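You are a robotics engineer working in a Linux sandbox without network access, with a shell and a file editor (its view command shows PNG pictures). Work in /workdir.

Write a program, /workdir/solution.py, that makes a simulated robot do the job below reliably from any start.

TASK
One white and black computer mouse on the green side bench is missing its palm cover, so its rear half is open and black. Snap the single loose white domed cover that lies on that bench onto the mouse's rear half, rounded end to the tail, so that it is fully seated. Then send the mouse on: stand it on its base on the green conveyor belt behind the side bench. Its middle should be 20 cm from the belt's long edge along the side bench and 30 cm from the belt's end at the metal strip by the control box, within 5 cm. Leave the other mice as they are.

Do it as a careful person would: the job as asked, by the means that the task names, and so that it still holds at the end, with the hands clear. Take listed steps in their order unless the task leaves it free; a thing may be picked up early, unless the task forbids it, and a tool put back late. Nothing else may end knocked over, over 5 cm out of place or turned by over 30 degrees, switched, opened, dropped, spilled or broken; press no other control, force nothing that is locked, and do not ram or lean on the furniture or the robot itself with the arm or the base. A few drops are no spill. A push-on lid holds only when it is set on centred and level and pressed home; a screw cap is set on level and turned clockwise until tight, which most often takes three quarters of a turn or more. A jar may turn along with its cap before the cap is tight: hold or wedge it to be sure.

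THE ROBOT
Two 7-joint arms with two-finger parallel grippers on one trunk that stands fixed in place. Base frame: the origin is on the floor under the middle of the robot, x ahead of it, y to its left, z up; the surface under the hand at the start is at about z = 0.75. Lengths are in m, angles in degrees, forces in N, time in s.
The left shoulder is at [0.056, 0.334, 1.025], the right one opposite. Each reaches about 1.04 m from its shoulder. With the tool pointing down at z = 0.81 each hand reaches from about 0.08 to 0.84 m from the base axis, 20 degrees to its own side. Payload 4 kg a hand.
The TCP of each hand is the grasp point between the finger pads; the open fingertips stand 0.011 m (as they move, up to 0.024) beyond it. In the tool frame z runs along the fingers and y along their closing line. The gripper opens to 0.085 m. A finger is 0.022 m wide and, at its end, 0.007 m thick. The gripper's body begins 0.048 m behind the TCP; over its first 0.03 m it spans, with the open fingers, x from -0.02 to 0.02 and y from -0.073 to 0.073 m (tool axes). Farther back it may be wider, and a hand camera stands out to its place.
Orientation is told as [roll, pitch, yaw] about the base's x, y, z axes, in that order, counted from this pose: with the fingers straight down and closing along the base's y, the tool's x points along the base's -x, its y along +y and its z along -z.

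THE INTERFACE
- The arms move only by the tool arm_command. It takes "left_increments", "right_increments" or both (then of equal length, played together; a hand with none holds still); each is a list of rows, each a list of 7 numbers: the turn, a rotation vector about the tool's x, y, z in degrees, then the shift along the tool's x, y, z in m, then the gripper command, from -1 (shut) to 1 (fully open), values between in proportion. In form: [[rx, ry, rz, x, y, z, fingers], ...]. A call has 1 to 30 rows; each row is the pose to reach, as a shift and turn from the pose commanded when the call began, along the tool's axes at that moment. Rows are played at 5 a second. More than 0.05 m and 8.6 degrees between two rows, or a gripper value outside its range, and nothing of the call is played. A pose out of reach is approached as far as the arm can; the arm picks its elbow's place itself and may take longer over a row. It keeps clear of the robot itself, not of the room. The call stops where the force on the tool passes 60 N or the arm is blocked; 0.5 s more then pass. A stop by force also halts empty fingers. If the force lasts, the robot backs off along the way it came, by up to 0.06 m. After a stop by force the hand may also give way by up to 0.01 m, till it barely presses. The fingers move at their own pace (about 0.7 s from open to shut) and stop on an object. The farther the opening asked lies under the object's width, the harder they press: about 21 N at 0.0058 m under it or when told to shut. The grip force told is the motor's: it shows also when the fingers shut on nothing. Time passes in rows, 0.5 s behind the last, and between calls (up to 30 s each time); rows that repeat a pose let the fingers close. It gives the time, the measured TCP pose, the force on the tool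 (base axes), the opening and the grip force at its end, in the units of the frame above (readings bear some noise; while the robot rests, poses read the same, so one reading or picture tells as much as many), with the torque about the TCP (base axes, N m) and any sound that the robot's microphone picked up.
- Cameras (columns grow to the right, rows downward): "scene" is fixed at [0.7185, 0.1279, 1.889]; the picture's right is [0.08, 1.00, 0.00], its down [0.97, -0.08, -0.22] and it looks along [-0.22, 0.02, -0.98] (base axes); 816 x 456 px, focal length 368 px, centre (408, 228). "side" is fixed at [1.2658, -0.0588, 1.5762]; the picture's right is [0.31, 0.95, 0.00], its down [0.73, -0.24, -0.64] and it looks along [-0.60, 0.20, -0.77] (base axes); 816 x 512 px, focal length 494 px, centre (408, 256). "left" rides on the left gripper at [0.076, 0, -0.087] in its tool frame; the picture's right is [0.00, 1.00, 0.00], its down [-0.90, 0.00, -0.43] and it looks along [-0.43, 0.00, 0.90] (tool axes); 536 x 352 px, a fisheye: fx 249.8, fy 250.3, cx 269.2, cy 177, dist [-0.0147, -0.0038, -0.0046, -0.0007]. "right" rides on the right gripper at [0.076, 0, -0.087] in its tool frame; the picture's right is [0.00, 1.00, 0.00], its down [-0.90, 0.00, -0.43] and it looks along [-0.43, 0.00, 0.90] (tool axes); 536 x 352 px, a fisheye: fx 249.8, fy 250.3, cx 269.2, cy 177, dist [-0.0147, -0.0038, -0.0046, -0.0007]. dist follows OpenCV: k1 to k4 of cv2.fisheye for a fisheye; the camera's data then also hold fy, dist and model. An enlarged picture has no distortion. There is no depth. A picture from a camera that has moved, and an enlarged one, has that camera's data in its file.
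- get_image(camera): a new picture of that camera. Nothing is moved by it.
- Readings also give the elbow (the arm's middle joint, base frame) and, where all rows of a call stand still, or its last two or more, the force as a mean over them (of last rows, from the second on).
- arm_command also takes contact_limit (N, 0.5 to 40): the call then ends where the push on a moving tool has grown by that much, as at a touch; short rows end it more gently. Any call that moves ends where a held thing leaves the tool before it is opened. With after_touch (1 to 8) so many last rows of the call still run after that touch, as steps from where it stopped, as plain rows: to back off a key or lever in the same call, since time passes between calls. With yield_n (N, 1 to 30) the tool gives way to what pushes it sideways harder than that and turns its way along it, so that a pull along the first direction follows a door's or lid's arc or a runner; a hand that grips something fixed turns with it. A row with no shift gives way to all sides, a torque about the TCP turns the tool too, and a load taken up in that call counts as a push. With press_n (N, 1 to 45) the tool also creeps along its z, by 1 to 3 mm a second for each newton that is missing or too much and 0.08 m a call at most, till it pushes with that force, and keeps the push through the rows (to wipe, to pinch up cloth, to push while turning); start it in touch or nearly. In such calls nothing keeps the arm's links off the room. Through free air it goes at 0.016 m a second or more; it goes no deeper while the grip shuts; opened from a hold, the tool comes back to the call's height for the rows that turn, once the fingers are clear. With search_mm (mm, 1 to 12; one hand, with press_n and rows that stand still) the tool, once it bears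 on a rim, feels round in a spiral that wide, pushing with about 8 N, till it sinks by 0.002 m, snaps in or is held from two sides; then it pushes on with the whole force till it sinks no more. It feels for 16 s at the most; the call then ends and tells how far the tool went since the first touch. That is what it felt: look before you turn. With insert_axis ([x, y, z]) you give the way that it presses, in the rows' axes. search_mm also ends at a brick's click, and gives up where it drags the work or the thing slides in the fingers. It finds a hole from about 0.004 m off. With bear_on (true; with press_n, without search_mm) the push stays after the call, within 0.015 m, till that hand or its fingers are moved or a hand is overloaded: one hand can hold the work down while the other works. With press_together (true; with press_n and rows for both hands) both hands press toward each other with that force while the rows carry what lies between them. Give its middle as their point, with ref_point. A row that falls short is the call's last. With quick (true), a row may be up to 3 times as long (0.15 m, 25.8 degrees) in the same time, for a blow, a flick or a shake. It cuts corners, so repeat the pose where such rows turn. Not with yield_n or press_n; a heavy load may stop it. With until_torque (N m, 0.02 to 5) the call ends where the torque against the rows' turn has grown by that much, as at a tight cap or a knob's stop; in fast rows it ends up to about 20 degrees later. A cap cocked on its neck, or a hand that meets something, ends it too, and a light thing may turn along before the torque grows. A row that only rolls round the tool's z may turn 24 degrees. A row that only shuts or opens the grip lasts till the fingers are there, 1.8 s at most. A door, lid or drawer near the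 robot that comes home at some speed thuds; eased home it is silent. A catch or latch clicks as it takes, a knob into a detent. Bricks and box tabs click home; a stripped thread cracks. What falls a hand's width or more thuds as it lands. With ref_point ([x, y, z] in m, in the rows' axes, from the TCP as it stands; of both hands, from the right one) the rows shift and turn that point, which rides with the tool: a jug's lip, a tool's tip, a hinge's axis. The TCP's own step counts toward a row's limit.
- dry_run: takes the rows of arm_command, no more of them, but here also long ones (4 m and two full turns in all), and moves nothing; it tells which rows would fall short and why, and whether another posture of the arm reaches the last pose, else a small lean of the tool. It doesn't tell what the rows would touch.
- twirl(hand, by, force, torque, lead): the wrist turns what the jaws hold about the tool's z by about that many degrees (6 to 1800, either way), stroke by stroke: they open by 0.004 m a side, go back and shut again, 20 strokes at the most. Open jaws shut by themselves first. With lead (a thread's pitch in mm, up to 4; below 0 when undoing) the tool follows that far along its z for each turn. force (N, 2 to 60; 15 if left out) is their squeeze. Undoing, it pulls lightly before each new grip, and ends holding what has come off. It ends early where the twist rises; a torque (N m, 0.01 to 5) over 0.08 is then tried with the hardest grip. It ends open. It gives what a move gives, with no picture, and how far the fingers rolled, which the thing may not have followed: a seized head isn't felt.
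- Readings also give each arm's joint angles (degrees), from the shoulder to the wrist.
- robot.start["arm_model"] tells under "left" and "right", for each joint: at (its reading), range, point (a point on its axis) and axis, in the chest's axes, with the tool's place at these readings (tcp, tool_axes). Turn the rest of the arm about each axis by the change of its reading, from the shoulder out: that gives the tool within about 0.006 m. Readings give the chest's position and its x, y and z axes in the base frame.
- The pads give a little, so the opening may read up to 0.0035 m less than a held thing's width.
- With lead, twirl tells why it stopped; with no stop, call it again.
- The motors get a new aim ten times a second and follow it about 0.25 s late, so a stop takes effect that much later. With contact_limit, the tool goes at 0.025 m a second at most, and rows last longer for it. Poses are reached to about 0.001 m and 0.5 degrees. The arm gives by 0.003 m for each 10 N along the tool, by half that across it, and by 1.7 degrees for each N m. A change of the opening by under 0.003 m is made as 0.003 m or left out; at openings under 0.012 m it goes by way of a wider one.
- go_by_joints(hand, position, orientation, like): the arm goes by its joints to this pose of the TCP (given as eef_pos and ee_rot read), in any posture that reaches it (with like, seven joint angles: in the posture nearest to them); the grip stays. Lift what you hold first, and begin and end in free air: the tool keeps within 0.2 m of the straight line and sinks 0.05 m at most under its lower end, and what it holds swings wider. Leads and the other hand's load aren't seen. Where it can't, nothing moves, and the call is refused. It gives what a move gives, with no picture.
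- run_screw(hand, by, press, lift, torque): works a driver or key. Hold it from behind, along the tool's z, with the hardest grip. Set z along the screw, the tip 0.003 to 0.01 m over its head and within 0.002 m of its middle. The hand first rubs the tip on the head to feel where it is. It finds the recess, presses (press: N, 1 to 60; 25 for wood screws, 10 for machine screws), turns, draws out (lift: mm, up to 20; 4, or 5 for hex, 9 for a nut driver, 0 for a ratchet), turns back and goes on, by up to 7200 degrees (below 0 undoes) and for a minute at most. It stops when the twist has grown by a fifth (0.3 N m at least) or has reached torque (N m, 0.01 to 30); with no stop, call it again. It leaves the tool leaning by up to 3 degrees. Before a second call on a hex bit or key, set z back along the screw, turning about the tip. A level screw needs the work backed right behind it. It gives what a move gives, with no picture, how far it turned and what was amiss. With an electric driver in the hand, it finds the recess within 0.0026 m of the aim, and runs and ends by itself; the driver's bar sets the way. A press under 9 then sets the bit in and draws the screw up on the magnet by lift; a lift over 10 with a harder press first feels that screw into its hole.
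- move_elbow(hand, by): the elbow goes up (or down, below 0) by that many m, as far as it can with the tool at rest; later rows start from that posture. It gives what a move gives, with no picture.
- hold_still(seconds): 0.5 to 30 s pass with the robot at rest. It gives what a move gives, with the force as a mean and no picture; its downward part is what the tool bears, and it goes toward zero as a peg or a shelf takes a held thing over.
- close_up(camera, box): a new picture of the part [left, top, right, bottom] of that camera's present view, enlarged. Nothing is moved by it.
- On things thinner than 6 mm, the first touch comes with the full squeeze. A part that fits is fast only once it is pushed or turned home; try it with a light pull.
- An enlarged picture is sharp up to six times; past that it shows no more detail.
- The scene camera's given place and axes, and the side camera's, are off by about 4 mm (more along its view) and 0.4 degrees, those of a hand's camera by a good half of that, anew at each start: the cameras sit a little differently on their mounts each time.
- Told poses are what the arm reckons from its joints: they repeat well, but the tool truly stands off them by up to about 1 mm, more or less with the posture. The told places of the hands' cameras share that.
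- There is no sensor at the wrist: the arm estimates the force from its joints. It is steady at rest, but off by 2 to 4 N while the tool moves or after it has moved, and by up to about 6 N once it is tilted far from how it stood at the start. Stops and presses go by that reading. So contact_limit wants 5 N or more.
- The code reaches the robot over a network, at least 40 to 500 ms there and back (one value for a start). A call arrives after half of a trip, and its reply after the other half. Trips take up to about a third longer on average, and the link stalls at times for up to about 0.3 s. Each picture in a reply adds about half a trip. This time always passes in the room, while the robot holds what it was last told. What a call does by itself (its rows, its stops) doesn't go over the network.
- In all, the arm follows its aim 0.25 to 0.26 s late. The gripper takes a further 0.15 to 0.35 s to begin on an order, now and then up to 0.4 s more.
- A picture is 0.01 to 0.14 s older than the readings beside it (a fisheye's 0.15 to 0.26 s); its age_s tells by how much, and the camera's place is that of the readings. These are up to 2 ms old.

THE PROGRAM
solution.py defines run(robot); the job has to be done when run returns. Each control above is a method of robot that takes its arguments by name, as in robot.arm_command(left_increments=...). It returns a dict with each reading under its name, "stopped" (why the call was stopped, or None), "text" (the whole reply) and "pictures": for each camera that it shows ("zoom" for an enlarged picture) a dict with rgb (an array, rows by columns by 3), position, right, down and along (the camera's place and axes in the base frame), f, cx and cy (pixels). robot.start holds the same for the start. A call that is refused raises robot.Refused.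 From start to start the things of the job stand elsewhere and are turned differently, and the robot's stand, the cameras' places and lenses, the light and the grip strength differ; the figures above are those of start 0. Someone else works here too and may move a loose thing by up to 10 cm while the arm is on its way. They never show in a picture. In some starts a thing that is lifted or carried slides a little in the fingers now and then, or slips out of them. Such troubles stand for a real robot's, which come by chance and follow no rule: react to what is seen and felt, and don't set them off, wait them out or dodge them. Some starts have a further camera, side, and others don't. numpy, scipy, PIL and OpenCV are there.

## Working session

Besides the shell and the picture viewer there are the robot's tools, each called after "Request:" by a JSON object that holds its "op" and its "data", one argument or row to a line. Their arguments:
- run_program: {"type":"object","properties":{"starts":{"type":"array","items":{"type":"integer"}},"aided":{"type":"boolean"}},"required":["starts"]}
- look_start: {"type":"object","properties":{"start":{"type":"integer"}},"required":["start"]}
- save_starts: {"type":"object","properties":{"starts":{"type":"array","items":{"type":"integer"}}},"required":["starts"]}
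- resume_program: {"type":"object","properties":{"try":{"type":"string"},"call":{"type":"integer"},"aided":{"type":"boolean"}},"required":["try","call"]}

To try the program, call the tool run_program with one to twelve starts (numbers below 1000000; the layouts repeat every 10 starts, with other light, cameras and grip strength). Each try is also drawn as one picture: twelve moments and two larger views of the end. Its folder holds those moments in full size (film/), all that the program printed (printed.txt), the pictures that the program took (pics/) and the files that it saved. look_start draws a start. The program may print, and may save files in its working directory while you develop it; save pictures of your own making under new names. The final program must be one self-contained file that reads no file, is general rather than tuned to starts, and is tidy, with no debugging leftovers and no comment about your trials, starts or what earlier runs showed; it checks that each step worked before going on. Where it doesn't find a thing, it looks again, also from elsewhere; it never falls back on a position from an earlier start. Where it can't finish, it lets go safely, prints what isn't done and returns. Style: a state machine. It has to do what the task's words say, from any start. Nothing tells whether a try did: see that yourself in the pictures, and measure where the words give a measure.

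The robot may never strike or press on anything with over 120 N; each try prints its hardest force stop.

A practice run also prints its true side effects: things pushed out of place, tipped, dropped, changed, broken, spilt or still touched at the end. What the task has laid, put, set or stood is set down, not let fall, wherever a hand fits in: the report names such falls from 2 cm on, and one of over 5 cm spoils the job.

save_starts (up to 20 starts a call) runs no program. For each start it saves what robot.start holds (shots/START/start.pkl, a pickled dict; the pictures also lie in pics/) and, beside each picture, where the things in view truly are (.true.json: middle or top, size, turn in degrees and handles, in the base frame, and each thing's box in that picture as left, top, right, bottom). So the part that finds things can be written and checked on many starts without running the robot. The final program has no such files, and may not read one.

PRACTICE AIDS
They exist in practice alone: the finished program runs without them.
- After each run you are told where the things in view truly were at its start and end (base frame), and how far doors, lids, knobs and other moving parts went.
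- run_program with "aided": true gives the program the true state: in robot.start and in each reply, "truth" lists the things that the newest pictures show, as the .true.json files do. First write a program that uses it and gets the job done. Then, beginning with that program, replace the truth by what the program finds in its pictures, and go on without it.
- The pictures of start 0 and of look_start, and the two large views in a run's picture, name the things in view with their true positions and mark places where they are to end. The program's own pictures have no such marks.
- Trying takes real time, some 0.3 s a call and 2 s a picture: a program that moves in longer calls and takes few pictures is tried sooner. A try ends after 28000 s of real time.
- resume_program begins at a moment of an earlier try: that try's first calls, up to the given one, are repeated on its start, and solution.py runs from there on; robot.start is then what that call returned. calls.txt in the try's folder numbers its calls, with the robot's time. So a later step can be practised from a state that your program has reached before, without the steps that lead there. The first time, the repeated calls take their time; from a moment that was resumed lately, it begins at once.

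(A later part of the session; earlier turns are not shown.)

Request:
{"op": "run_program", "data": {
  "starts": [108,24,18,21,23,25,27,29],
  "aided": true
}}

```text
start 108: the program ran to its end; ended at 40 s after 20 calls; force stops 0; side effects: none; picture: runs/018_start108/film.png
truly, at the start (base frame, m): finished mouse middle [0.484, 0.095, 0.769], turned 157.0 degrees; conveyor belt top [0.83, 0.2, 0.753], turned -90.0 degrees; left mouse button middle [0.478, 0.126, 0.777], turned to -0.0 degrees (shut 0.0, open 1.0); scroll wheel middle [0.498, 0.126, 0.774], turned to -0.0 degrees (shut 0.0, open 360.0); white palm cover middle [0.44, -0.08, 0.762], turned -90.0 degrees; yellow speed button middle [0.488, 0.103, 0.784], slid to -0.0 (shut 0.0, open 0.001); yellow thumb button middle [0.461, 0.118, 0.772], slid to -0.0 (shut 0.0, open 0.001); right mouse button middle [0.511, 0.112, 0.777], turned to -0.0 degrees (shut 0.0, open 1.0); bag of light guides middle [0.455, 0.451, 0.798], turned -90.0 degrees; frosted light guide middle [0.48, 0.085, 0.778], turned 156.0 degrees; left mouse button middle [0.658, -0.074, 0.78], turned to -0.0 degrees (shut 0.0, open 1.0); scroll wheel middle [0.655, -0.054, 0.777], turned to -0.0 degrees (shut 0.0, open 360.0); yellow speed button middle [0.679, -0.061, 0.787], slid to -0.0 (shut 0.0, open 0.001); right mouse button middle [0.668, -0.039, 0.78], turned to -0.0 degrees (shut 0.0, open 1.0); frosted light guide middle [0.615, -0.265, 0.757], turned -81.0 degrees; frosted light guide middle [0.699, -0.066, 0.781], turned -105.0 degrees
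truly, at the end (base frame, m): finished mouse middle [0.484, 0.095, 0.769], turned 157.0 degrees; conveyor belt top [0.83, 0.2, 0.753], turned -90.0 degrees; frosted light guide middle [0.48, 0.085, 0.778], turned 157.0 degrees; white palm cover middle [0.47, 0.049, 0.768], turned 159.0 degrees; yellow speed button middle [0.488, 0.103, 0.784], slid to -0.0 (shut 0.0, open 0.001); right mouse button middle [0.511, 0.112, 0.777], turned to -0.0 degrees (shut 0.0, open 1.0); yellow thumb button middle [0.461, 0.118, 0.772], slid to -0.0 (shut 0.0, open 0.001); left mouse button middle [0.478, 0.126, 0.777], turned to -0.0 degrees (shut 0.0, open 1.0); scroll wheel middle [0.498, 0.126, 0.774], turned to -0.0 degrees (shut 0.0, open 360.0); scroll wheel middle [0.655, -0.054, 0.777], turned to -0.0 degrees (shut 0.0, open 360.0); right mouse button middle [0.668, -0.039, 0.78], turned to -0.0 degrees (shut 0.0, open 1.0); left mouse button middle [0.658, -0.074, 0.78], turned to -0.0 degrees (shut 0.0, open 1.0); yellow speed button middle [0.679, -0.061, 0.787], slid to -0.0 (shut 0.0, open 0.001); yellow thumb button middle [0.668, -0.09, 0.775], slid to -0.0 (shut 0.0, open 0.001); finished mouse middle [0.688, -0.063, 0.772], turned -105.0 degrees; frosted light guide middle [0.699, -0.066, 0.781], turned -105.0 degrees
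truly, parts that move: left mouse button turns from 0 (shut) to 1 (open) degrees: -0 at the start, -0 to -0 on the way, -0 at the end; scroll wheel turns from 0 (shut) to 360 (open) degrees: -0 at the start, -0 to -0 on the way, -0 at the end; yellow speed button slides from 0 (shut) to 1 (open) mm: -0 at the start, -0 to -0 on the way, -0 at the end; yellow thumb button slides from 0 (shut) to 1 (open) mm: -0 at the start, -0 to -0 on the way, -0 at the end; right mouse button turns from 0 (shut) to 1 (open) degrees: -0 at the start, -0 to -0 on the way, -0 at the end; left mouse button turns from 0 (shut) to 1 (open) degrees: -0 at the start, -0 to -0 on the way, -0 at the end; scroll wheel turns from 0 (shut) to 360 (open) degrees: -0 at the start, -0 to -0 on the way, -0 at the end; right mouse button turns from 0 (shut) to 1 (open) degrees: -0 at the start, -0 to -0 on the way, -0 at the end
drop 0.9 0.034 (array([49.7,  0.9, 15.2]), np.float64(3.0), 10)
Done: the cover is seated and the mouse stands on the belt.
survey pickC

start 24: the program ran to its end; ended at 39 s after 20 calls; force stops 0; side effects: none; picture: runs/018_start24/film.png
truly, at the start (base frame, m): finished mouse middle [0.506, 0.143, 0.769], turned -125.0 degrees; conveyor belt top [0.83, 0.25, 0.753], turned -90.0 degrees; white palm cover middle [0.44, -0.03, 0.762], turned -90.0 degrees; bag of light guides middle [0.455, 0.5, 0.798], turned -90.0 degrees; right mouse button middle [0.495, 0.173, 0.777], turned to -0.0 degrees (shut 0.0, open 1.0); left mouse button middle [0.658, -0.024, 0.78], turned to -0.0 degrees (shut 0.0, open 1.0); yellow speed button middle [0.499, 0.148, 0.784], slid to -0.0 (shut 0.0, open 0.001); scroll wheel middle [0.478, 0.162, 0.774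], turned to -0.0 degrees (shut 0.0, open 360.0); yellow thumb button middle [0.479, 0.124, 0.772], slid to -0.0 (shut 0.0, open 0.001); scroll wheel middle [0.655, -0.004, 0.777], turned to -0.0 degrees (shut 0.0, open 360.0); yellow speed button middle [0.679, -0.011, 0.787], slid to -0.0 (shut 0.0, open 0.001); left mouse button middle [0.474, 0.143, 0.777], turned to -0.0 degrees (shut 0.0, open 1.0); right mouse button middle [0.668, 0.011, 0.78], turned to -0.0 degrees (shut 0.0, open 1.0); frosted light guide middle [0.615, -0.215, 0.757], turned -81.0 degrees; finished mouse middle [0.688, -0.013, 0.772], turned -105.0 degrees; frosted light guide middle [0.63, -0.238, 0.759], turned 0.0 degrees
truly, at the end (base frame, m): finished mouse middle [0.506, 0.143, 0.769], turned -125.0 degrees; conveyor belt top [0.83, 0.25, 0.753], turned -90.0 degrees; frosted light guide middle [0.515, 0.137, 0.778], turned -125.0 degrees; yellow speed button middle [0.499, 0.148, 0.784], slid to -0.0 (shut 0.0, open 0.001); yellow thumb button middle [0.479, 0.124, 0.772], slid to -0.0 (shut 0.0, open 0.001); left mouse button middle [0.474, 0.143, 0.777], turned to -0.0 degrees (shut 0.0, open 1.0); white palm cover middle [0.5, 0.017, 0.76], turned 99.0 degrees; scroll wheel middle [0.478, 0.162, 0.774], turned to -0.0 degrees (shut 0.0, open 360.0); right mouse button middle [0.495, 0.173, 0.777], turned to -0.0 degrees (shut 0.0, open 1.0); scroll wheel middle [0.655, -0.004, 0.777], turned to -0.0 degrees (shut 0.0, open 360.0); right mouse button middle [0.668, 0.011, 0.78], turned to -0.0 degrees (shut 0.0, open 1.0); left mouse button middle [0.658, -0.024, 0.78], turned to -0.0 degrees (shut 0.0, open 1.0); yellow speed button middle [0.679, -0.011, 0.787], slid to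 -0.0 (shut 0.0, open 0.001); finished mouse middle [0.688, -0.013, 0.772], turned -105.0 degrees; bag of light guides middle [0.455, 0.5, 0.798], turned -90.0 degrees; white palm cover middle [0.726, -0.023, 0.777], turned -105.0 degrees
truly, parts that move: right mouse button turns from 0 (shut) to 1 (open) degrees: -0 at the start, -0 to -0 on the way, -0 at the end; left mouse button turns from 0 (shut) to 1 (open) degrees: -0 at the start, -0 to -0 on the way, -0 at the end; yellow speed button slides from 0 (shut) to 1 (open) mm: -0 at the start, -0 to -0 on the way, -0 at the end; scroll wheel turns from 0 (shut) to 360 (open) degrees: -0 at the start, -0 to -0 on the way, -0 at the end; yellow thumb button slides from 0 (shut) to 1 (open) mm: -0 at the start, -0 to -0 on the way, -0 at the end; scroll wheel turns from 0 (shut) to 360 (open) degrees: -0 at the start, -0 to -0 on the way, -0 at the end; left mouse button turns from 0 (shut) to 1 (open) degrees: -0 at the start, -0 to -0 on the way, -0 at the end; right mouse button turns from 0 (shut) to 1 (open) degrees: -0 at the start, -0 to -0 on the way, -0 at the end
drop 0.7 0.034 (array([  61.2, -113.8,    9.7]), np.float64(-136.0), 156)
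Done: the cover is seated and the mouse stands on the belt.
survey pickC

start 18: the program ran to its end; ended at 48 s after 20 calls; force stops 0; side effects: none; picture: runs/018_start18/film.png
truly, at the start (base frame, m): finished mouse middle [0.484, 0.094, 0.769], turned 156.0 degrees; conveyor belt top [0.83, 0.2, 0.753], turned -90.0 degrees; bag of light guides middle [0.455, 0.45, 0.798], turned -90.0 degrees; yellow thumb button middle [0.664, 0.48, 0.775], slid to -0.0 (shut 0.0, open 0.001); left mouse button middle [0.653, 0.495, 0.78], turned to -0.0 degrees (shut 0.0, open 1.0); scroll wheel middle [0.498, 0.126, 0.774], turned to -0.0 degrees (shut 0.0, open 360.0); left mouse button middle [0.478, 0.126, 0.777], turned to -0.0 degrees (shut 0.0, open 1.0); right mouse button middle [0.511, 0.111, 0.777], turned to -0.0 degrees (shut 0.0, open 1.0); white palm cover middle [0.44, -0.08, 0.762], turned -90.0 degrees; yellow speed button middle [0.488, 0.103, 0.784], slid to -0.0 (shut 0.0, open 0.001); yellow speed button middle [0.673, 0.51, 0.787], slid to -0.0 (shut 0.0, open 0.001); scroll wheel middle [0.649, 0.514, 0.777], turned to -0.0 degrees (shut 0.0, open 360.0); frosted light guide middle [0.615, -0.265, 0.757], turned -81.0 degrees; yellow thumb button middle [0.461, 0.118, 0.772], slid to -0.0 (shut 0.0, open 0.001); frosted light guide middle [0.693, 0.506, 0.781], turned -101.0 degrees; frosted light guide middle [0.63, -0.288, 0.759], turned 0.0 degrees
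truly, at the end (base frame, m): finished mouse middle [0.484, 0.094, 0.769], turned 156.0 degrees; conveyor belt top [0.83, 0.2, 0.753], turned -90.0 degrees; white palm cover middle [0.464, 0.031, 0.766], turned 157.0 degrees; frosted light guide middle [0.48, 0.085, 0.778], turned 156.0 degrees; yellow speed button middle [0.488, 0.103, 0.784], slid to -0.0 (shut 0.0, open 0.001); yellow thumb button middle [0.461, 0.118, 0.772], slid to -0.0 (shut 0.0, open 0.001); right mouse button middle [0.511, 0.111, 0.777], turned to -0.0 degrees (shut 0.0, open 1.0); left mouse button middle [0.478, 0.126, 0.777], turned to -0.0 degrees (shut 0.0, open 1.0); scroll wheel middle [0.498, 0.126, 0.774], turned to -0.0 degrees (shut 0.0, open 360.0); scroll wheel middle [0.655, -0.054, 0.777], turned to -0.0 degrees (shut 0.0, open 360.0); right mouse button middle [0.668, -0.039, 0.78], turned to -0.0 degrees (shut 0.0, open 1.0); left mouse button middle [0.658, -0.074, 0.78], turned to -0.0 degrees (shut 0.0, open 1.0); yellow speed button middle [0.679, -0.061, 0.787], slid to -0.0 (shut 0.0, open 0.001); yellow thumb button middle [0.668, -0.09, 0.775], slid to -0.0 (shut 0.0, open 0.001); finished mouse middle [0.688, -0.063, 0.772], turned -105.0 degrees; frosted light guide middle [0.699, -0.066, 0.781], turned -105.0 degrees
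truly, parts that move: yellow thumb button slides from 0 (shut) to 1 (open) mm: -0 at the start, -0 to -0 on the way, -0 at the end; left mouse button turns from 0 (shut) to 1 (open) degrees: -0 at the start, -0 to -0 on the way, -0 at the end; scroll wheel turns from 0 (shut) to 360 (open) degrees: -0 at the start, -0 to -0 on the way, -0 at the end; left mouse button turns from 0 (shut) to 1 (open) degrees: -0 at the start, -0 to -0 on the way, -0 at the end; right mouse button turns from 0 (shut) to 1 (open) degrees: -0 at the start, -0 to -0 on the way, -0 at the end; yellow speed button slides from 0 (shut) to 1 (open) mm: -0 at the start, -0 to -0 on the way, -0 at the end; scroll wheel turns from 0 (shut) to 360 (open) degrees: -0 at the start, -0 to -0 on the way, -0 at the end; scroll wheel turns from 0 (shut) to 360 (open) degrees: -0 at the start, -0 to -0 on the way, -0 at the end
drop 0.7 0.034 (array([71.4,  0.8, 17.2]), np.float64(0.0), 7)
Done: the cover is seated and the mouse stands on the belt.
survey pickC

start 21: the program ran to its end; ended at 36 s after 22 calls; force stops 0; side effects: none; picture: runs/018_start21/film.png
truly, at the start (base frame, m): finished mouse middle [0.469, 0.036, 0.769], turned 98.0 degrees; conveyor belt top [0.83, 0.15, 0.753], turned -90.0 degrees; left mouse button middle [0.492, 0.058, 0.777], turned to -0.0 degrees (shut 0.0, open 1.0); yellow thumb button middle [0.476, 0.068, 0.772], slid to -0.0 (shut 0.0, open 0.001); yellow speed button middle [0.478, 0.037, 0.784], slid to -0.0 (shut 0.0, open 0.001); scroll wheel middle [0.503, 0.041, 0.774], turned to -0.0 degrees (shut 0.0, open 360.0); frosted light guide middle [0.458, 0.034, 0.778], turned 98.0 degrees; right mouse button middle [0.497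, 0.022, 0.777], turned to -0.0 degrees (shut 0.0, open 1.0); white palm cover middle [0.44, -0.13, 0.762], turned -90.0 degrees; left mouse button middle [0.658, -0.124, 0.78], turned to -0.0 degrees (shut 0.0, open 1.0); bag of light guides middle [0.455, 0.4, 0.798], turned -90.0 degrees; scroll wheel middle [0.655, -0.104, 0.777], turned to -0.0 degrees (shut 0.0, open 360.0); yellow speed button middle [0.679, -0.111, 0.787], slid to -0.0 (shut 0.0, open 0.001); right mouse button middle [0.668, -0.089, 0.78], turned to -0.0 degrees (shut 0.0, open 1.0); frosted light guide middle [0.615, -0.315, 0.757], turned -81.0 degrees; finished mouse middle [0.688, -0.113, 0.772], turned -105.0 degrees
truly, at the end (base frame, m): finished mouse middle [0.468, 0.036, 0.769], turned 98.0 degrees; conveyor belt top [0.83, 0.15, 0.753], turned -90.0 degrees; frosted light guide middle [0.458, 0.034, 0.778], turned 98.0 degrees; white palm cover middle [0.43, 0.03, 0.776], turned 99.0 degrees; yellow speed button middle [0.478, 0.037, 0.784], slid to -0.0 (shut 0.0, open 0.001); left mouse button middle [0.492, 0.058, 0.777], turned to -0.0 degrees (shut 0.0, open 1.0); right mouse button middle [0.497, 0.022, 0.777], turned to -0.0 degrees (shut 0.0, open 1.0); yellow thumb button middle [0.476, 0.068, 0.772], slid to -0.0 (shut 0.0, open 0.001); scroll wheel middle [0.503, 0.041, 0.774], turned to -0.0 degrees (shut 0.0, open 360.0); scroll wheel middle [0.655, -0.104, 0.777], turned to -0.0 degrees (shut 0.0, open 360.0); right mouse button middle [0.668, -0.089, 0.78], turned to -0.0 degrees (shut 0.0, open 1.0); left mouse button middle [0.658, -0.124, 0.78], turned to -0.0 degrees (shut 0.0, open 1.0); yellow speed button middle [0.679, -0.111, 0.787], slid to -0.0 (shut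 0.0, open 0.001); yellow thumb button middle [0.668, -0.14, 0.775], slid to -0.0 (shut 0.0, open 0.001); finished mouse middle [0.688, -0.113, 0.772], turned -105.0 degrees; frosted light guide middle [0.699, -0.116, 0.781], turned -105.0 degrees
truly, parts that move: left mouse button turns from 0 (shut) to 1 (open) degrees: -0 at the start, -0 to -0 on the way, -0 at the end; yellow thumb button slides from 0 (shut) to 1 (open) mm: -0 at the start, -0 to -0 on the way, -0 at the end; yellow speed button slides from 0 (shut) to 1 (open) mm: -0 at the start, -0 to -0 on the way, -0 at the end; scroll wheel turns from 0 (shut) to 360 (open) degrees: -0 at the start, -0 to -0 on the way, -0 at the end; right mouse button turns from 0 (shut) to 1 (open) degrees: -0 at the start, -0 to -0 on the way, -0 at the end; left mouse button turns from 0 (shut) to 1 (open) degrees: -0 at the start, -0 to -0 on the way, -0 at the end; scroll wheel turns from 0 (shut) to 360 (open) degrees: -0 at the start, -0 to -0 on the way, -0 at the end; right mouse button turns from 0 (shut) to 1 (open) degrees: -0 at the start, -0 to -0 on the way, -0 at the end
drop 1.0 0.034 (array([39.1,  1.1, 26. ]), np.float64(1.0), 0)
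Done: the cover is seated and the mouse stands on the belt.
survey pickC

start 23: the program ran to its end; ended at 26 s after 21 calls; force stops 0; side effects: none; picture: runs/018_start23/film.png
truly, at the start (base frame, m): finished mouse middle [0.536, 0.053, 0.769], turned -152.0 degrees; conveyor belt top [0.83, 0.2, 0.753], turned -90.0 degrees; white palm cover middle [0.44, -0.08, 0.762], turned -90.0 degrees; left mouse button middle [0.508, 0.068, 0.777], turned to -0.0 degrees (shut 0.0, open 1.0); yellow speed button middle [0.532, 0.062, 0.784], slid to -0.0 (shut 0.0, open 0.001); scroll wheel middle [0.52, 0.084, 0.774], turned to -0.0 degrees (shut 0.0, open 360.0); right mouse button middle [0.54, 0.085, 0.777], turned to -0.0 degrees (shut 0.0, open 1.0); left mouse button middle [0.658, -0.074, 0.78], turned to -0.0 degrees (shut 0.0, open 1.0); yellow thumb button middle [0.503, 0.05, 0.772], slid to -0.0 (shut 0.0, open 0.001); frosted light guide middle [0.615, -0.265, 0.757], turned -81.0 degrees; frosted light guide middle [0.541, 0.044, 0.778], turned -152.0 degrees; scroll wheel middle [0.655, -0.054, 0.777], turned to -0.0 degrees (shut 0.0, open 360.0); frosted light guide middle [0.63, -0.288, 0.759], turned 0.0 degrees; right mouse button middle [0.668, -0.039, 0.78], turned to -0.0 degrees (shut 0.0, open 1.0); frosted light guide middle [0.643, -0.275, 0.752], turned -157.0 degrees; frosted light guide middle [0.645, -0.289, 0.758], turned -134.0 degrees
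truly, at the end (base frame, m): finished mouse middle [0.536, 0.053, 0.769], turned -152.0 degrees; conveyor belt top [0.83, 0.2, 0.753], turned -90.0 degrees; frosted light guide middle [0.541, 0.044, 0.778], turned -152.0 degrees; yellow speed button middle [0.532, 0.062, 0.784], slid to -0.0 (shut 0.0, open 0.001); white palm cover middle [0.558, 0.01, 0.768], turned -142.0 degrees; right mouse button middle [0.54, 0.085, 0.777], turned to -0.0 degrees (shut 0.0, open 1.0); left mouse button middle [0.508, 0.068, 0.777], turned to -0.0 degrees (shut 0.0, open 1.0); yellow thumb button middle [0.503, 0.05, 0.772], slid to -0.0 (shut 0.0, open 0.001); scroll wheel middle [0.52, 0.084, 0.774], turned to -0.0 degrees (shut 0.0, open 360.0); right mouse button middle [0.668, -0.039, 0.78], turned to -0.0 degrees (shut 0.0, open 1.0); scroll wheel middle [0.655, -0.054, 0.777], turned to -0.0 degrees (shut 0.0, open 360.0); left mouse button middle [0.658, -0.074, 0.78], turned to -0.0 degrees (shut 0.0, open 1.0); yellow speed button middle [0.679, -0.061, 0.787], slid to -0.0 (shut 0.0, open 0.001); finished mouse middle [0.688, -0.063, 0.772], turned -105.0 degrees; frosted light guide middle [0.699, -0.066, 0.781], turned -105.0 degrees; white palm cover middle [0.726, -0.073, 0.777], turned -105.0 degrees
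truly, parts that move: left mouse button turns from 0 (shut) to 1 (open) degrees: -0 at the start, -0 to -0 on the way, -0 at the end; yellow speed button slides from 0 (shut) to 1 (open) mm: -0 at the start, -0 to -0 on the way, -0 at the end; scroll wheel turns from 0 (shut) to 360 (open) degrees: -0 at the start, -0 to -0 on the way, -0 at the end; right mouse button turns from 0 (shut) to 1 (open) degrees: -0 at the start, -0 to -0 on the way, -0 at the end; left mouse button turns from 0 (shut) to 1 (open) degrees: -0 at the start, -0 to -0 on the way, -0 at the end; yellow thumb button slides from 0 (shut) to 1 (open) mm: -0 at the start, -0 to -0 on the way, -0 at the end; scroll wheel turns from 0 (shut) to 360 (open) degrees: -0 at the start, -0 to -0 on the way, -0 at the end; right mouse button turns from 0 (shut) to 1 (open) degrees: -0 at the start, -0 to -0 on the way, -0 at the end
drop 1.0 0.034 (array([50. , -2. , 18.2]), np.float64(10.0), 11)
Done: the cover is seated and the mouse stands on the belt.
survey pickC

start 25: the program ran to its end; ended at 32 s after 22 calls; force stops 0; side effects: none; picture: runs/018_start25/film.png
truly, at the start (base frame, m): finished mouse middle [0.565, 0.064, 0.769], turned 59.0 degrees; conveyor belt top [0.88, 0.2, 0.753], turned -90.0 degrees; frosted light guide middle [0.555, 0.07, 0.778], turned 59.0 degrees; yellow speed button middle [0.573, 0.059, 0.784], slid to -0.0 (shut 0.0, open 0.001); yellow thumb button middle [0.591, 0.084, 0.772], slid to -0.0 (shut 0.0, open 0.001); left mouse button middle [0.597, 0.066, 0.777], turned to -0.0 degrees (shut 0.0, open 1.0); right mouse button middle [0.578, 0.035, 0.777], turned to -0.0 degrees (shut 0.0, open 1.0); scroll wheel middle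 [0.594, 0.046, 0.774], turned to -0.0 degrees (shut 0.0, open 360.0); white palm cover middle [0.49, -0.08, 0.762], turned -90.0 degrees; bag of light guides middle [0.505, 0.45, 0.798], turned -90.0 degrees; right mouse button middle [0.718, -0.039, 0.78], turned to -0.0 degrees (shut 0.0, open 1.0); scroll wheel middle [0.705, -0.054, 0.777], turned to -0.0 degrees (shut 0.0, open 360.0); left mouse button middle [0.708, -0.074, 0.78], turned to -0.0 degrees (shut 0.0, open 1.0); frosted light guide middle [0.665, -0.266, 0.757], turned -81.0 degrees; yellow speed button middle [0.729, -0.061, 0.787], slid to -0.0 (shut 0.0, open 0.001); frosted light guide middle [0.68, -0.288, 0.759], turned 0.0 degrees
truly, at the end (base frame, m): finished mouse middle [0.565, 0.064, 0.769], turned 59.0 degrees; conveyor belt top [0.88, 0.2, 0.753], turned -90.0 degrees; frosted light guide middle [0.555, 0.07, 0.778], turned 59.0 degrees; white palm cover middle [0.531, 0.084, 0.776], turned 59.0 degrees; yellow speed button middle [0.573, 0.059, 0.784], slid to -0.0 (shut 0.0, open 0.001); right mouse button middle [0.578, 0.035, 0.777], turned to -0.0 degrees (shut 0.0, open 1.0); left mouse button middle [0.597, 0.066, 0.777], turned to -0.0 degrees (shut 0.0, open 1.0); yellow thumb button middle [0.591, 0.084, 0.772], slid to -0.0 (shut 0.0, open 0.001); scroll wheel middle [0.594, 0.046, 0.774], turned to -0.0 degrees (shut 0.0, open 360.0); right mouse button middle [0.718, -0.039, 0.78], turned to -0.0 degrees (shut 0.0, open 1.0); scroll wheel middle [0.705, -0.054, 0.777], turned to -0.0 degrees (shut 0.0, open 360.0); left mouse button middle [0.708, -0.074, 0.78], turned to -0.0 degrees (shut 0.0, open 1.0); yellow speed button middle [0.729, -0.061, 0.787], slid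 to -0.0 (shut 0.0, open 0.001); finished mouse middle [0.738, -0.063, 0.772], turned -105.0 degrees; yellow thumb button middle [0.718, -0.09, 0.775], slid to -0.0 (shut 0.0, open 0.001); frosted light guide middle [0.749, -0.066, 0.781], turned -105.0 degrees
truly, parts that move: yellow speed button slides from 0 (shut) to 1 (open) mm: -0 at the start, -0 to -0 on the way, -0 at the end; yellow thumb button slides from 0 (shut) to 1 (open) mm: -0 at the start, -0 to -0 on the way, -0 at the end; left mouse button turns from 0 (shut) to 1 (open) degrees: -0 at the start, -0 to -0 on the way, -0 at the end; right mouse button turns from 0 (shut) to 1 (open) degrees: -0 at the start, -0 to -0 on the way, -0 at the end; scroll wheel turns from 0 (shut) to 360 (open) degrees: -0 at the start, -0 to -0 on the way, -0 at the end; right mouse button turns from 0 (shut) to 1 (open) degrees: -0 at the start, -0 to -0 on the way, -0 at the end; scroll wheel turns from 0 (shut) to 360 (open) degrees: -0 at the start, -0 to -0 on the way, -0 at the end; left mouse button turns from 0 (shut) to 1 (open) degrees: -0 at the start, -0 to -0 on the way, -0 at the end
drop 1.0 0.018 (array([38.1, -0.6, 25.9]), np.float64(-0.0), 0)
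Done: the cover is seated and the mouse stands on the belt.
survey pickC

start 27: the program ran to its end; ended at 28 s after 19 calls; force stops 0; side effects: none; picture: runs/018_start27/film.png
truly, at the start (base frame, m): finished mouse middle [0.472, 0.05, 0.769], turned -141.0 degrees; conveyor belt top [0.83, 0.2, 0.753], turned -90.0 degrees; right mouse button middle [0.47, 0.082, 0.777], turned to -0.0 degrees (shut 0.0, open 1.0); yellow speed button middle [0.466, 0.057, 0.784], slid to -0.0 (shut 0.0, open 0.001); scroll wheel middle [0.451, 0.076, 0.774], turned to -0.0 degrees (shut 0.0, open 360.0); left mouse button middle [0.441, 0.059, 0.777], turned to -0.0 degrees (shut 0.0, open 1.0); frosted light guide middle [0.615, -0.265, 0.757], turned -81.0 degrees; frosted light guide middle [0.479, 0.041, 0.778], turned -141.0 degrees; frosted light guide middle [0.63, -0.288, 0.759], turned 0.0 degrees; yellow thumb button middle [0.441, 0.04, 0.772], slid to -0.0 (shut 0.0, open 0.001); white palm cover middle [0.44, -0.08, 0.762], turned -90.0 degrees; frosted light guide middle [0.655, -0.314, 0.77], turned -180.0 degrees; frosted light guide middle [0.645, -0.289, 0.758], turned -134.0 degrees; frosted light guide middle [0.643, -0.275, 0.752], turned -157.0 degrees; frosted light guide middle [0.648, -0.301, 0.76], turned -110.0 degrees; frosted light guide middle [0.656, -0.318, 0.761], turned -111.0 degrees
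truly, at the end (base frame, m): finished mouse middle [0.472, 0.05, 0.769], turned -141.0 degrees; conveyor belt top [0.83, 0.2, 0.753], turned -90.0 degrees; frosted light guide middle [0.479, 0.041, 0.778], turned -141.0 degrees; white palm cover middle [0.505, 0.005, 0.767], turned -154.0 degrees; yellow speed button middle [0.466, 0.057, 0.784], slid to -0.0 (shut 0.0, open 0.001); yellow thumb button middle [0.441, 0.04, 0.772], slid to -0.0 (shut 0.0, open 0.001); left mouse button middle [0.441, 0.059, 0.777], turned to -0.0 degrees (shut 0.0, open 1.0); right mouse button middle [0.47, 0.082, 0.777], turned to -0.0 degrees (shut 0.0, open 1.0); scroll wheel middle [0.451, 0.076, 0.774], turned to 0.0 degrees (shut 0.0, open 360.0); scroll wheel middle [0.655, -0.054, 0.777], turned to -0.0 degrees (shut 0.0, open 360.0); right mouse button middle [0.668, -0.039, 0.78], turned to -0.0 degrees (shut 0.0, open 1.0); left mouse button middle [0.658, -0.074, 0.78], turned to -0.0 degrees (shut 0.0, open 1.0); yellow speed button middle [0.679, -0.061, 0.787], slid to -0.0 (shut 0.0, open 0.001); finished mouse middle [0.688, -0.063, 0.772], turned -105.0 degrees; bag of light guides middle [0.455, 0.45, 0.798], turned -90.0 degrees; white palm cover middle [0.726, -0.073, 0.777], turned -105.0 degrees
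truly, parts that move: right mouse button turns from 0 (shut) to 1 (open) degrees: -0 at the start, -0 to -0 on the way, -0 at the end; yellow speed button slides from 0 (shut) to 1 (open) mm: -0 at the start, -0 to -0 on the way, -0 at the end; scroll wheel turns from 0 (shut) to 360 (open) degrees: -0 at the start, -0 to -0 on the way, -0 at the end; left mouse button turns from 0 (shut) to 1 (open) degrees: -0 at the start, -0 to -0 on the way, -0 at the end; yellow thumb button slides from 0 (shut) to 1 (open) mm: -0 at the start, -0 to -0 on the way, -0 at the end; left mouse button turns from 0 (shut) to 1 (open) degrees: -0 at the start, -0 to -0 on the way, -0 at the end; left mouse button turns from 0 (shut) to 1 (open) degrees: -0 at the start, -0 to -0 on the way, -0 at the end; scroll wheel turns from 0 (shut) to 360 (open) degrees: -0 at the start, -0 to -0 on the way, -0 at the end
drop 0.9 0.034 (array([44. , -3.1, 16.7]), np.float64(-13.0), 9)
Done: the cover is seated and the mouse stands on the belt.
survey pickC

start 29: the program ran to its end; ended at 31 s after 19 calls; force stops 0; side effects: none; picture: runs/018_start29/film.png
truly, at the start (base frame, m): finished mouse middle [0.457, 0.1, 0.769], turned 12.0 degrees; conveyor belt top [0.83, 0.2, 0.753], turned -90.0 degrees; bag of light guides middle [0.455, 0.45, 0.798], turned -90.0 degrees; yellow thumb button middle [0.664, 0.48, 0.775], slid to -0.0 (shut 0.0, open 0.001); left mouse button middle [0.653, 0.495, 0.78], turned to -0.0 degrees (shut 0.0, open 1.0); yellow speed button middle [0.673, 0.51, 0.787], slid to -0.0 (shut 0.0, open 0.001); scroll wheel middle [0.649, 0.514, 0.777], turned to -0.0 degrees (shut 0.0, open 360.0); frosted light guide middle [0.455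, 0.111, 0.778], turned 12.0 degrees; frosted light guide middle [0.693, 0.506, 0.781], turned -101.0 degrees; yellow speed button middle [0.459, 0.091, 0.784], slid to -0.0 (shut 0.0, open 0.001); yellow thumb button middle [0.49, 0.094, 0.772], slid to -0.0 (shut 0.0, open 0.001); right mouse button middle [0.66, 0.531, 0.78], turned to -0.0 degrees (shut 0.0, open 1.0); frosted light guide middle [0.615, -0.265, 0.757], turned -81.0 degrees; loose-covered mouse middle [0.682, 0.508, 0.772], turned -101.0 degrees; white palm cover middle [0.44, -0.08, 0.762], turned -90.0 degrees; left mouse button middle [0.48, 0.078, 0.777], turned to -0.0 degrees (shut 0.0, open 1.0)
truly, at the end (base frame, m): finished mouse middle [0.457, 0.1, 0.769], turned 12.0 degrees; conveyor belt top [0.83, 0.2, 0.753], turned -90.0 degrees; frosted light guide middle [0.455, 0.111, 0.778], turned 12.0 degrees; yellow speed button middle [0.459, 0.091, 0.784], slid to -0.0 (shut 0.0, open 0.001); white palm cover middle [0.449, 0.138, 0.776], turned 11.0 degrees; left mouse button middle [0.48, 0.078, 0.777], turned to -0.0 degrees (shut 0.0, open 1.0); right mouse button middle [0.444, 0.071, 0.777], turned to -0.0 degrees (shut 0.0, open 1.0); yellow thumb button middle [0.49, 0.094, 0.772], slid to -0.0 (shut 0.0, open 0.001); scroll wheel middle [0.464, 0.067, 0.774], turned to 0.0 degrees (shut 0.0, open 360.0); right mouse button middle [0.668, -0.039, 0.78], turned to -0.0 degrees (shut 0.0, open 1.0); scroll wheel middle [0.655, -0.054, 0.777], turned to -0.0 degrees (shut 0.0, open 360.0); left mouse button middle [0.658, -0.074, 0.78], turned to -0.0 degrees (shut 0.0, open 1.0); yellow speed button middle [0.679, -0.061, 0.787], slid to -0.0 (shut 0.0, open 0.001); finished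 mouse middle [0.688, -0.063, 0.772], turned -105.0 degrees; yellow thumb button middle [0.668, -0.09, 0.775], slid to -0.0 (shut 0.0, open 0.001); frosted light guide middle [0.699, -0.066, 0.781], turned -105.0 degrees
truly, parts that move: yellow thumb button slides from 0 (shut) to 1 (open) mm: -0 at the start, -0 to -0 on the way, -0 at the end; left mouse button turns from 0 (shut) to 1 (open) degrees: -0 at the start, -0 to -0 on the way, -0 at the end; yellow speed button slides from 0 (shut) to 1 (open) mm: -0 at the start, -0 to -0 on the way, -0 at the end; scroll wheel turns from 0 (shut) to 360 (open) degrees: -0 at the start, -0 to -0 on the way, -0 at the end; right mouse button turns from 0 (shut) to 1 (open) degrees: -0 at the start, -0 to -0 on the way, -0 at the end; left mouse button turns from 0 (shut) to 1 (open) degrees: -0 at the start, -0 to -0 on the way, -0 at the end; scroll wheel turns from 0 (shut) to 360 (open) degrees: -0 at the start, -0 to -0 on the way, -0 at the end; left mouse button turns from 0 (shut) to 1 (open) degrees: -0 at the start, -0 to -0 on the way, -0 at the end
drop 0.9 0.034 (array([35.8,  6.7, 24.1]), np.float64(-1.0), 0)
Done: the cover is seated and the mouse stands on the belt.
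survey pickC
```

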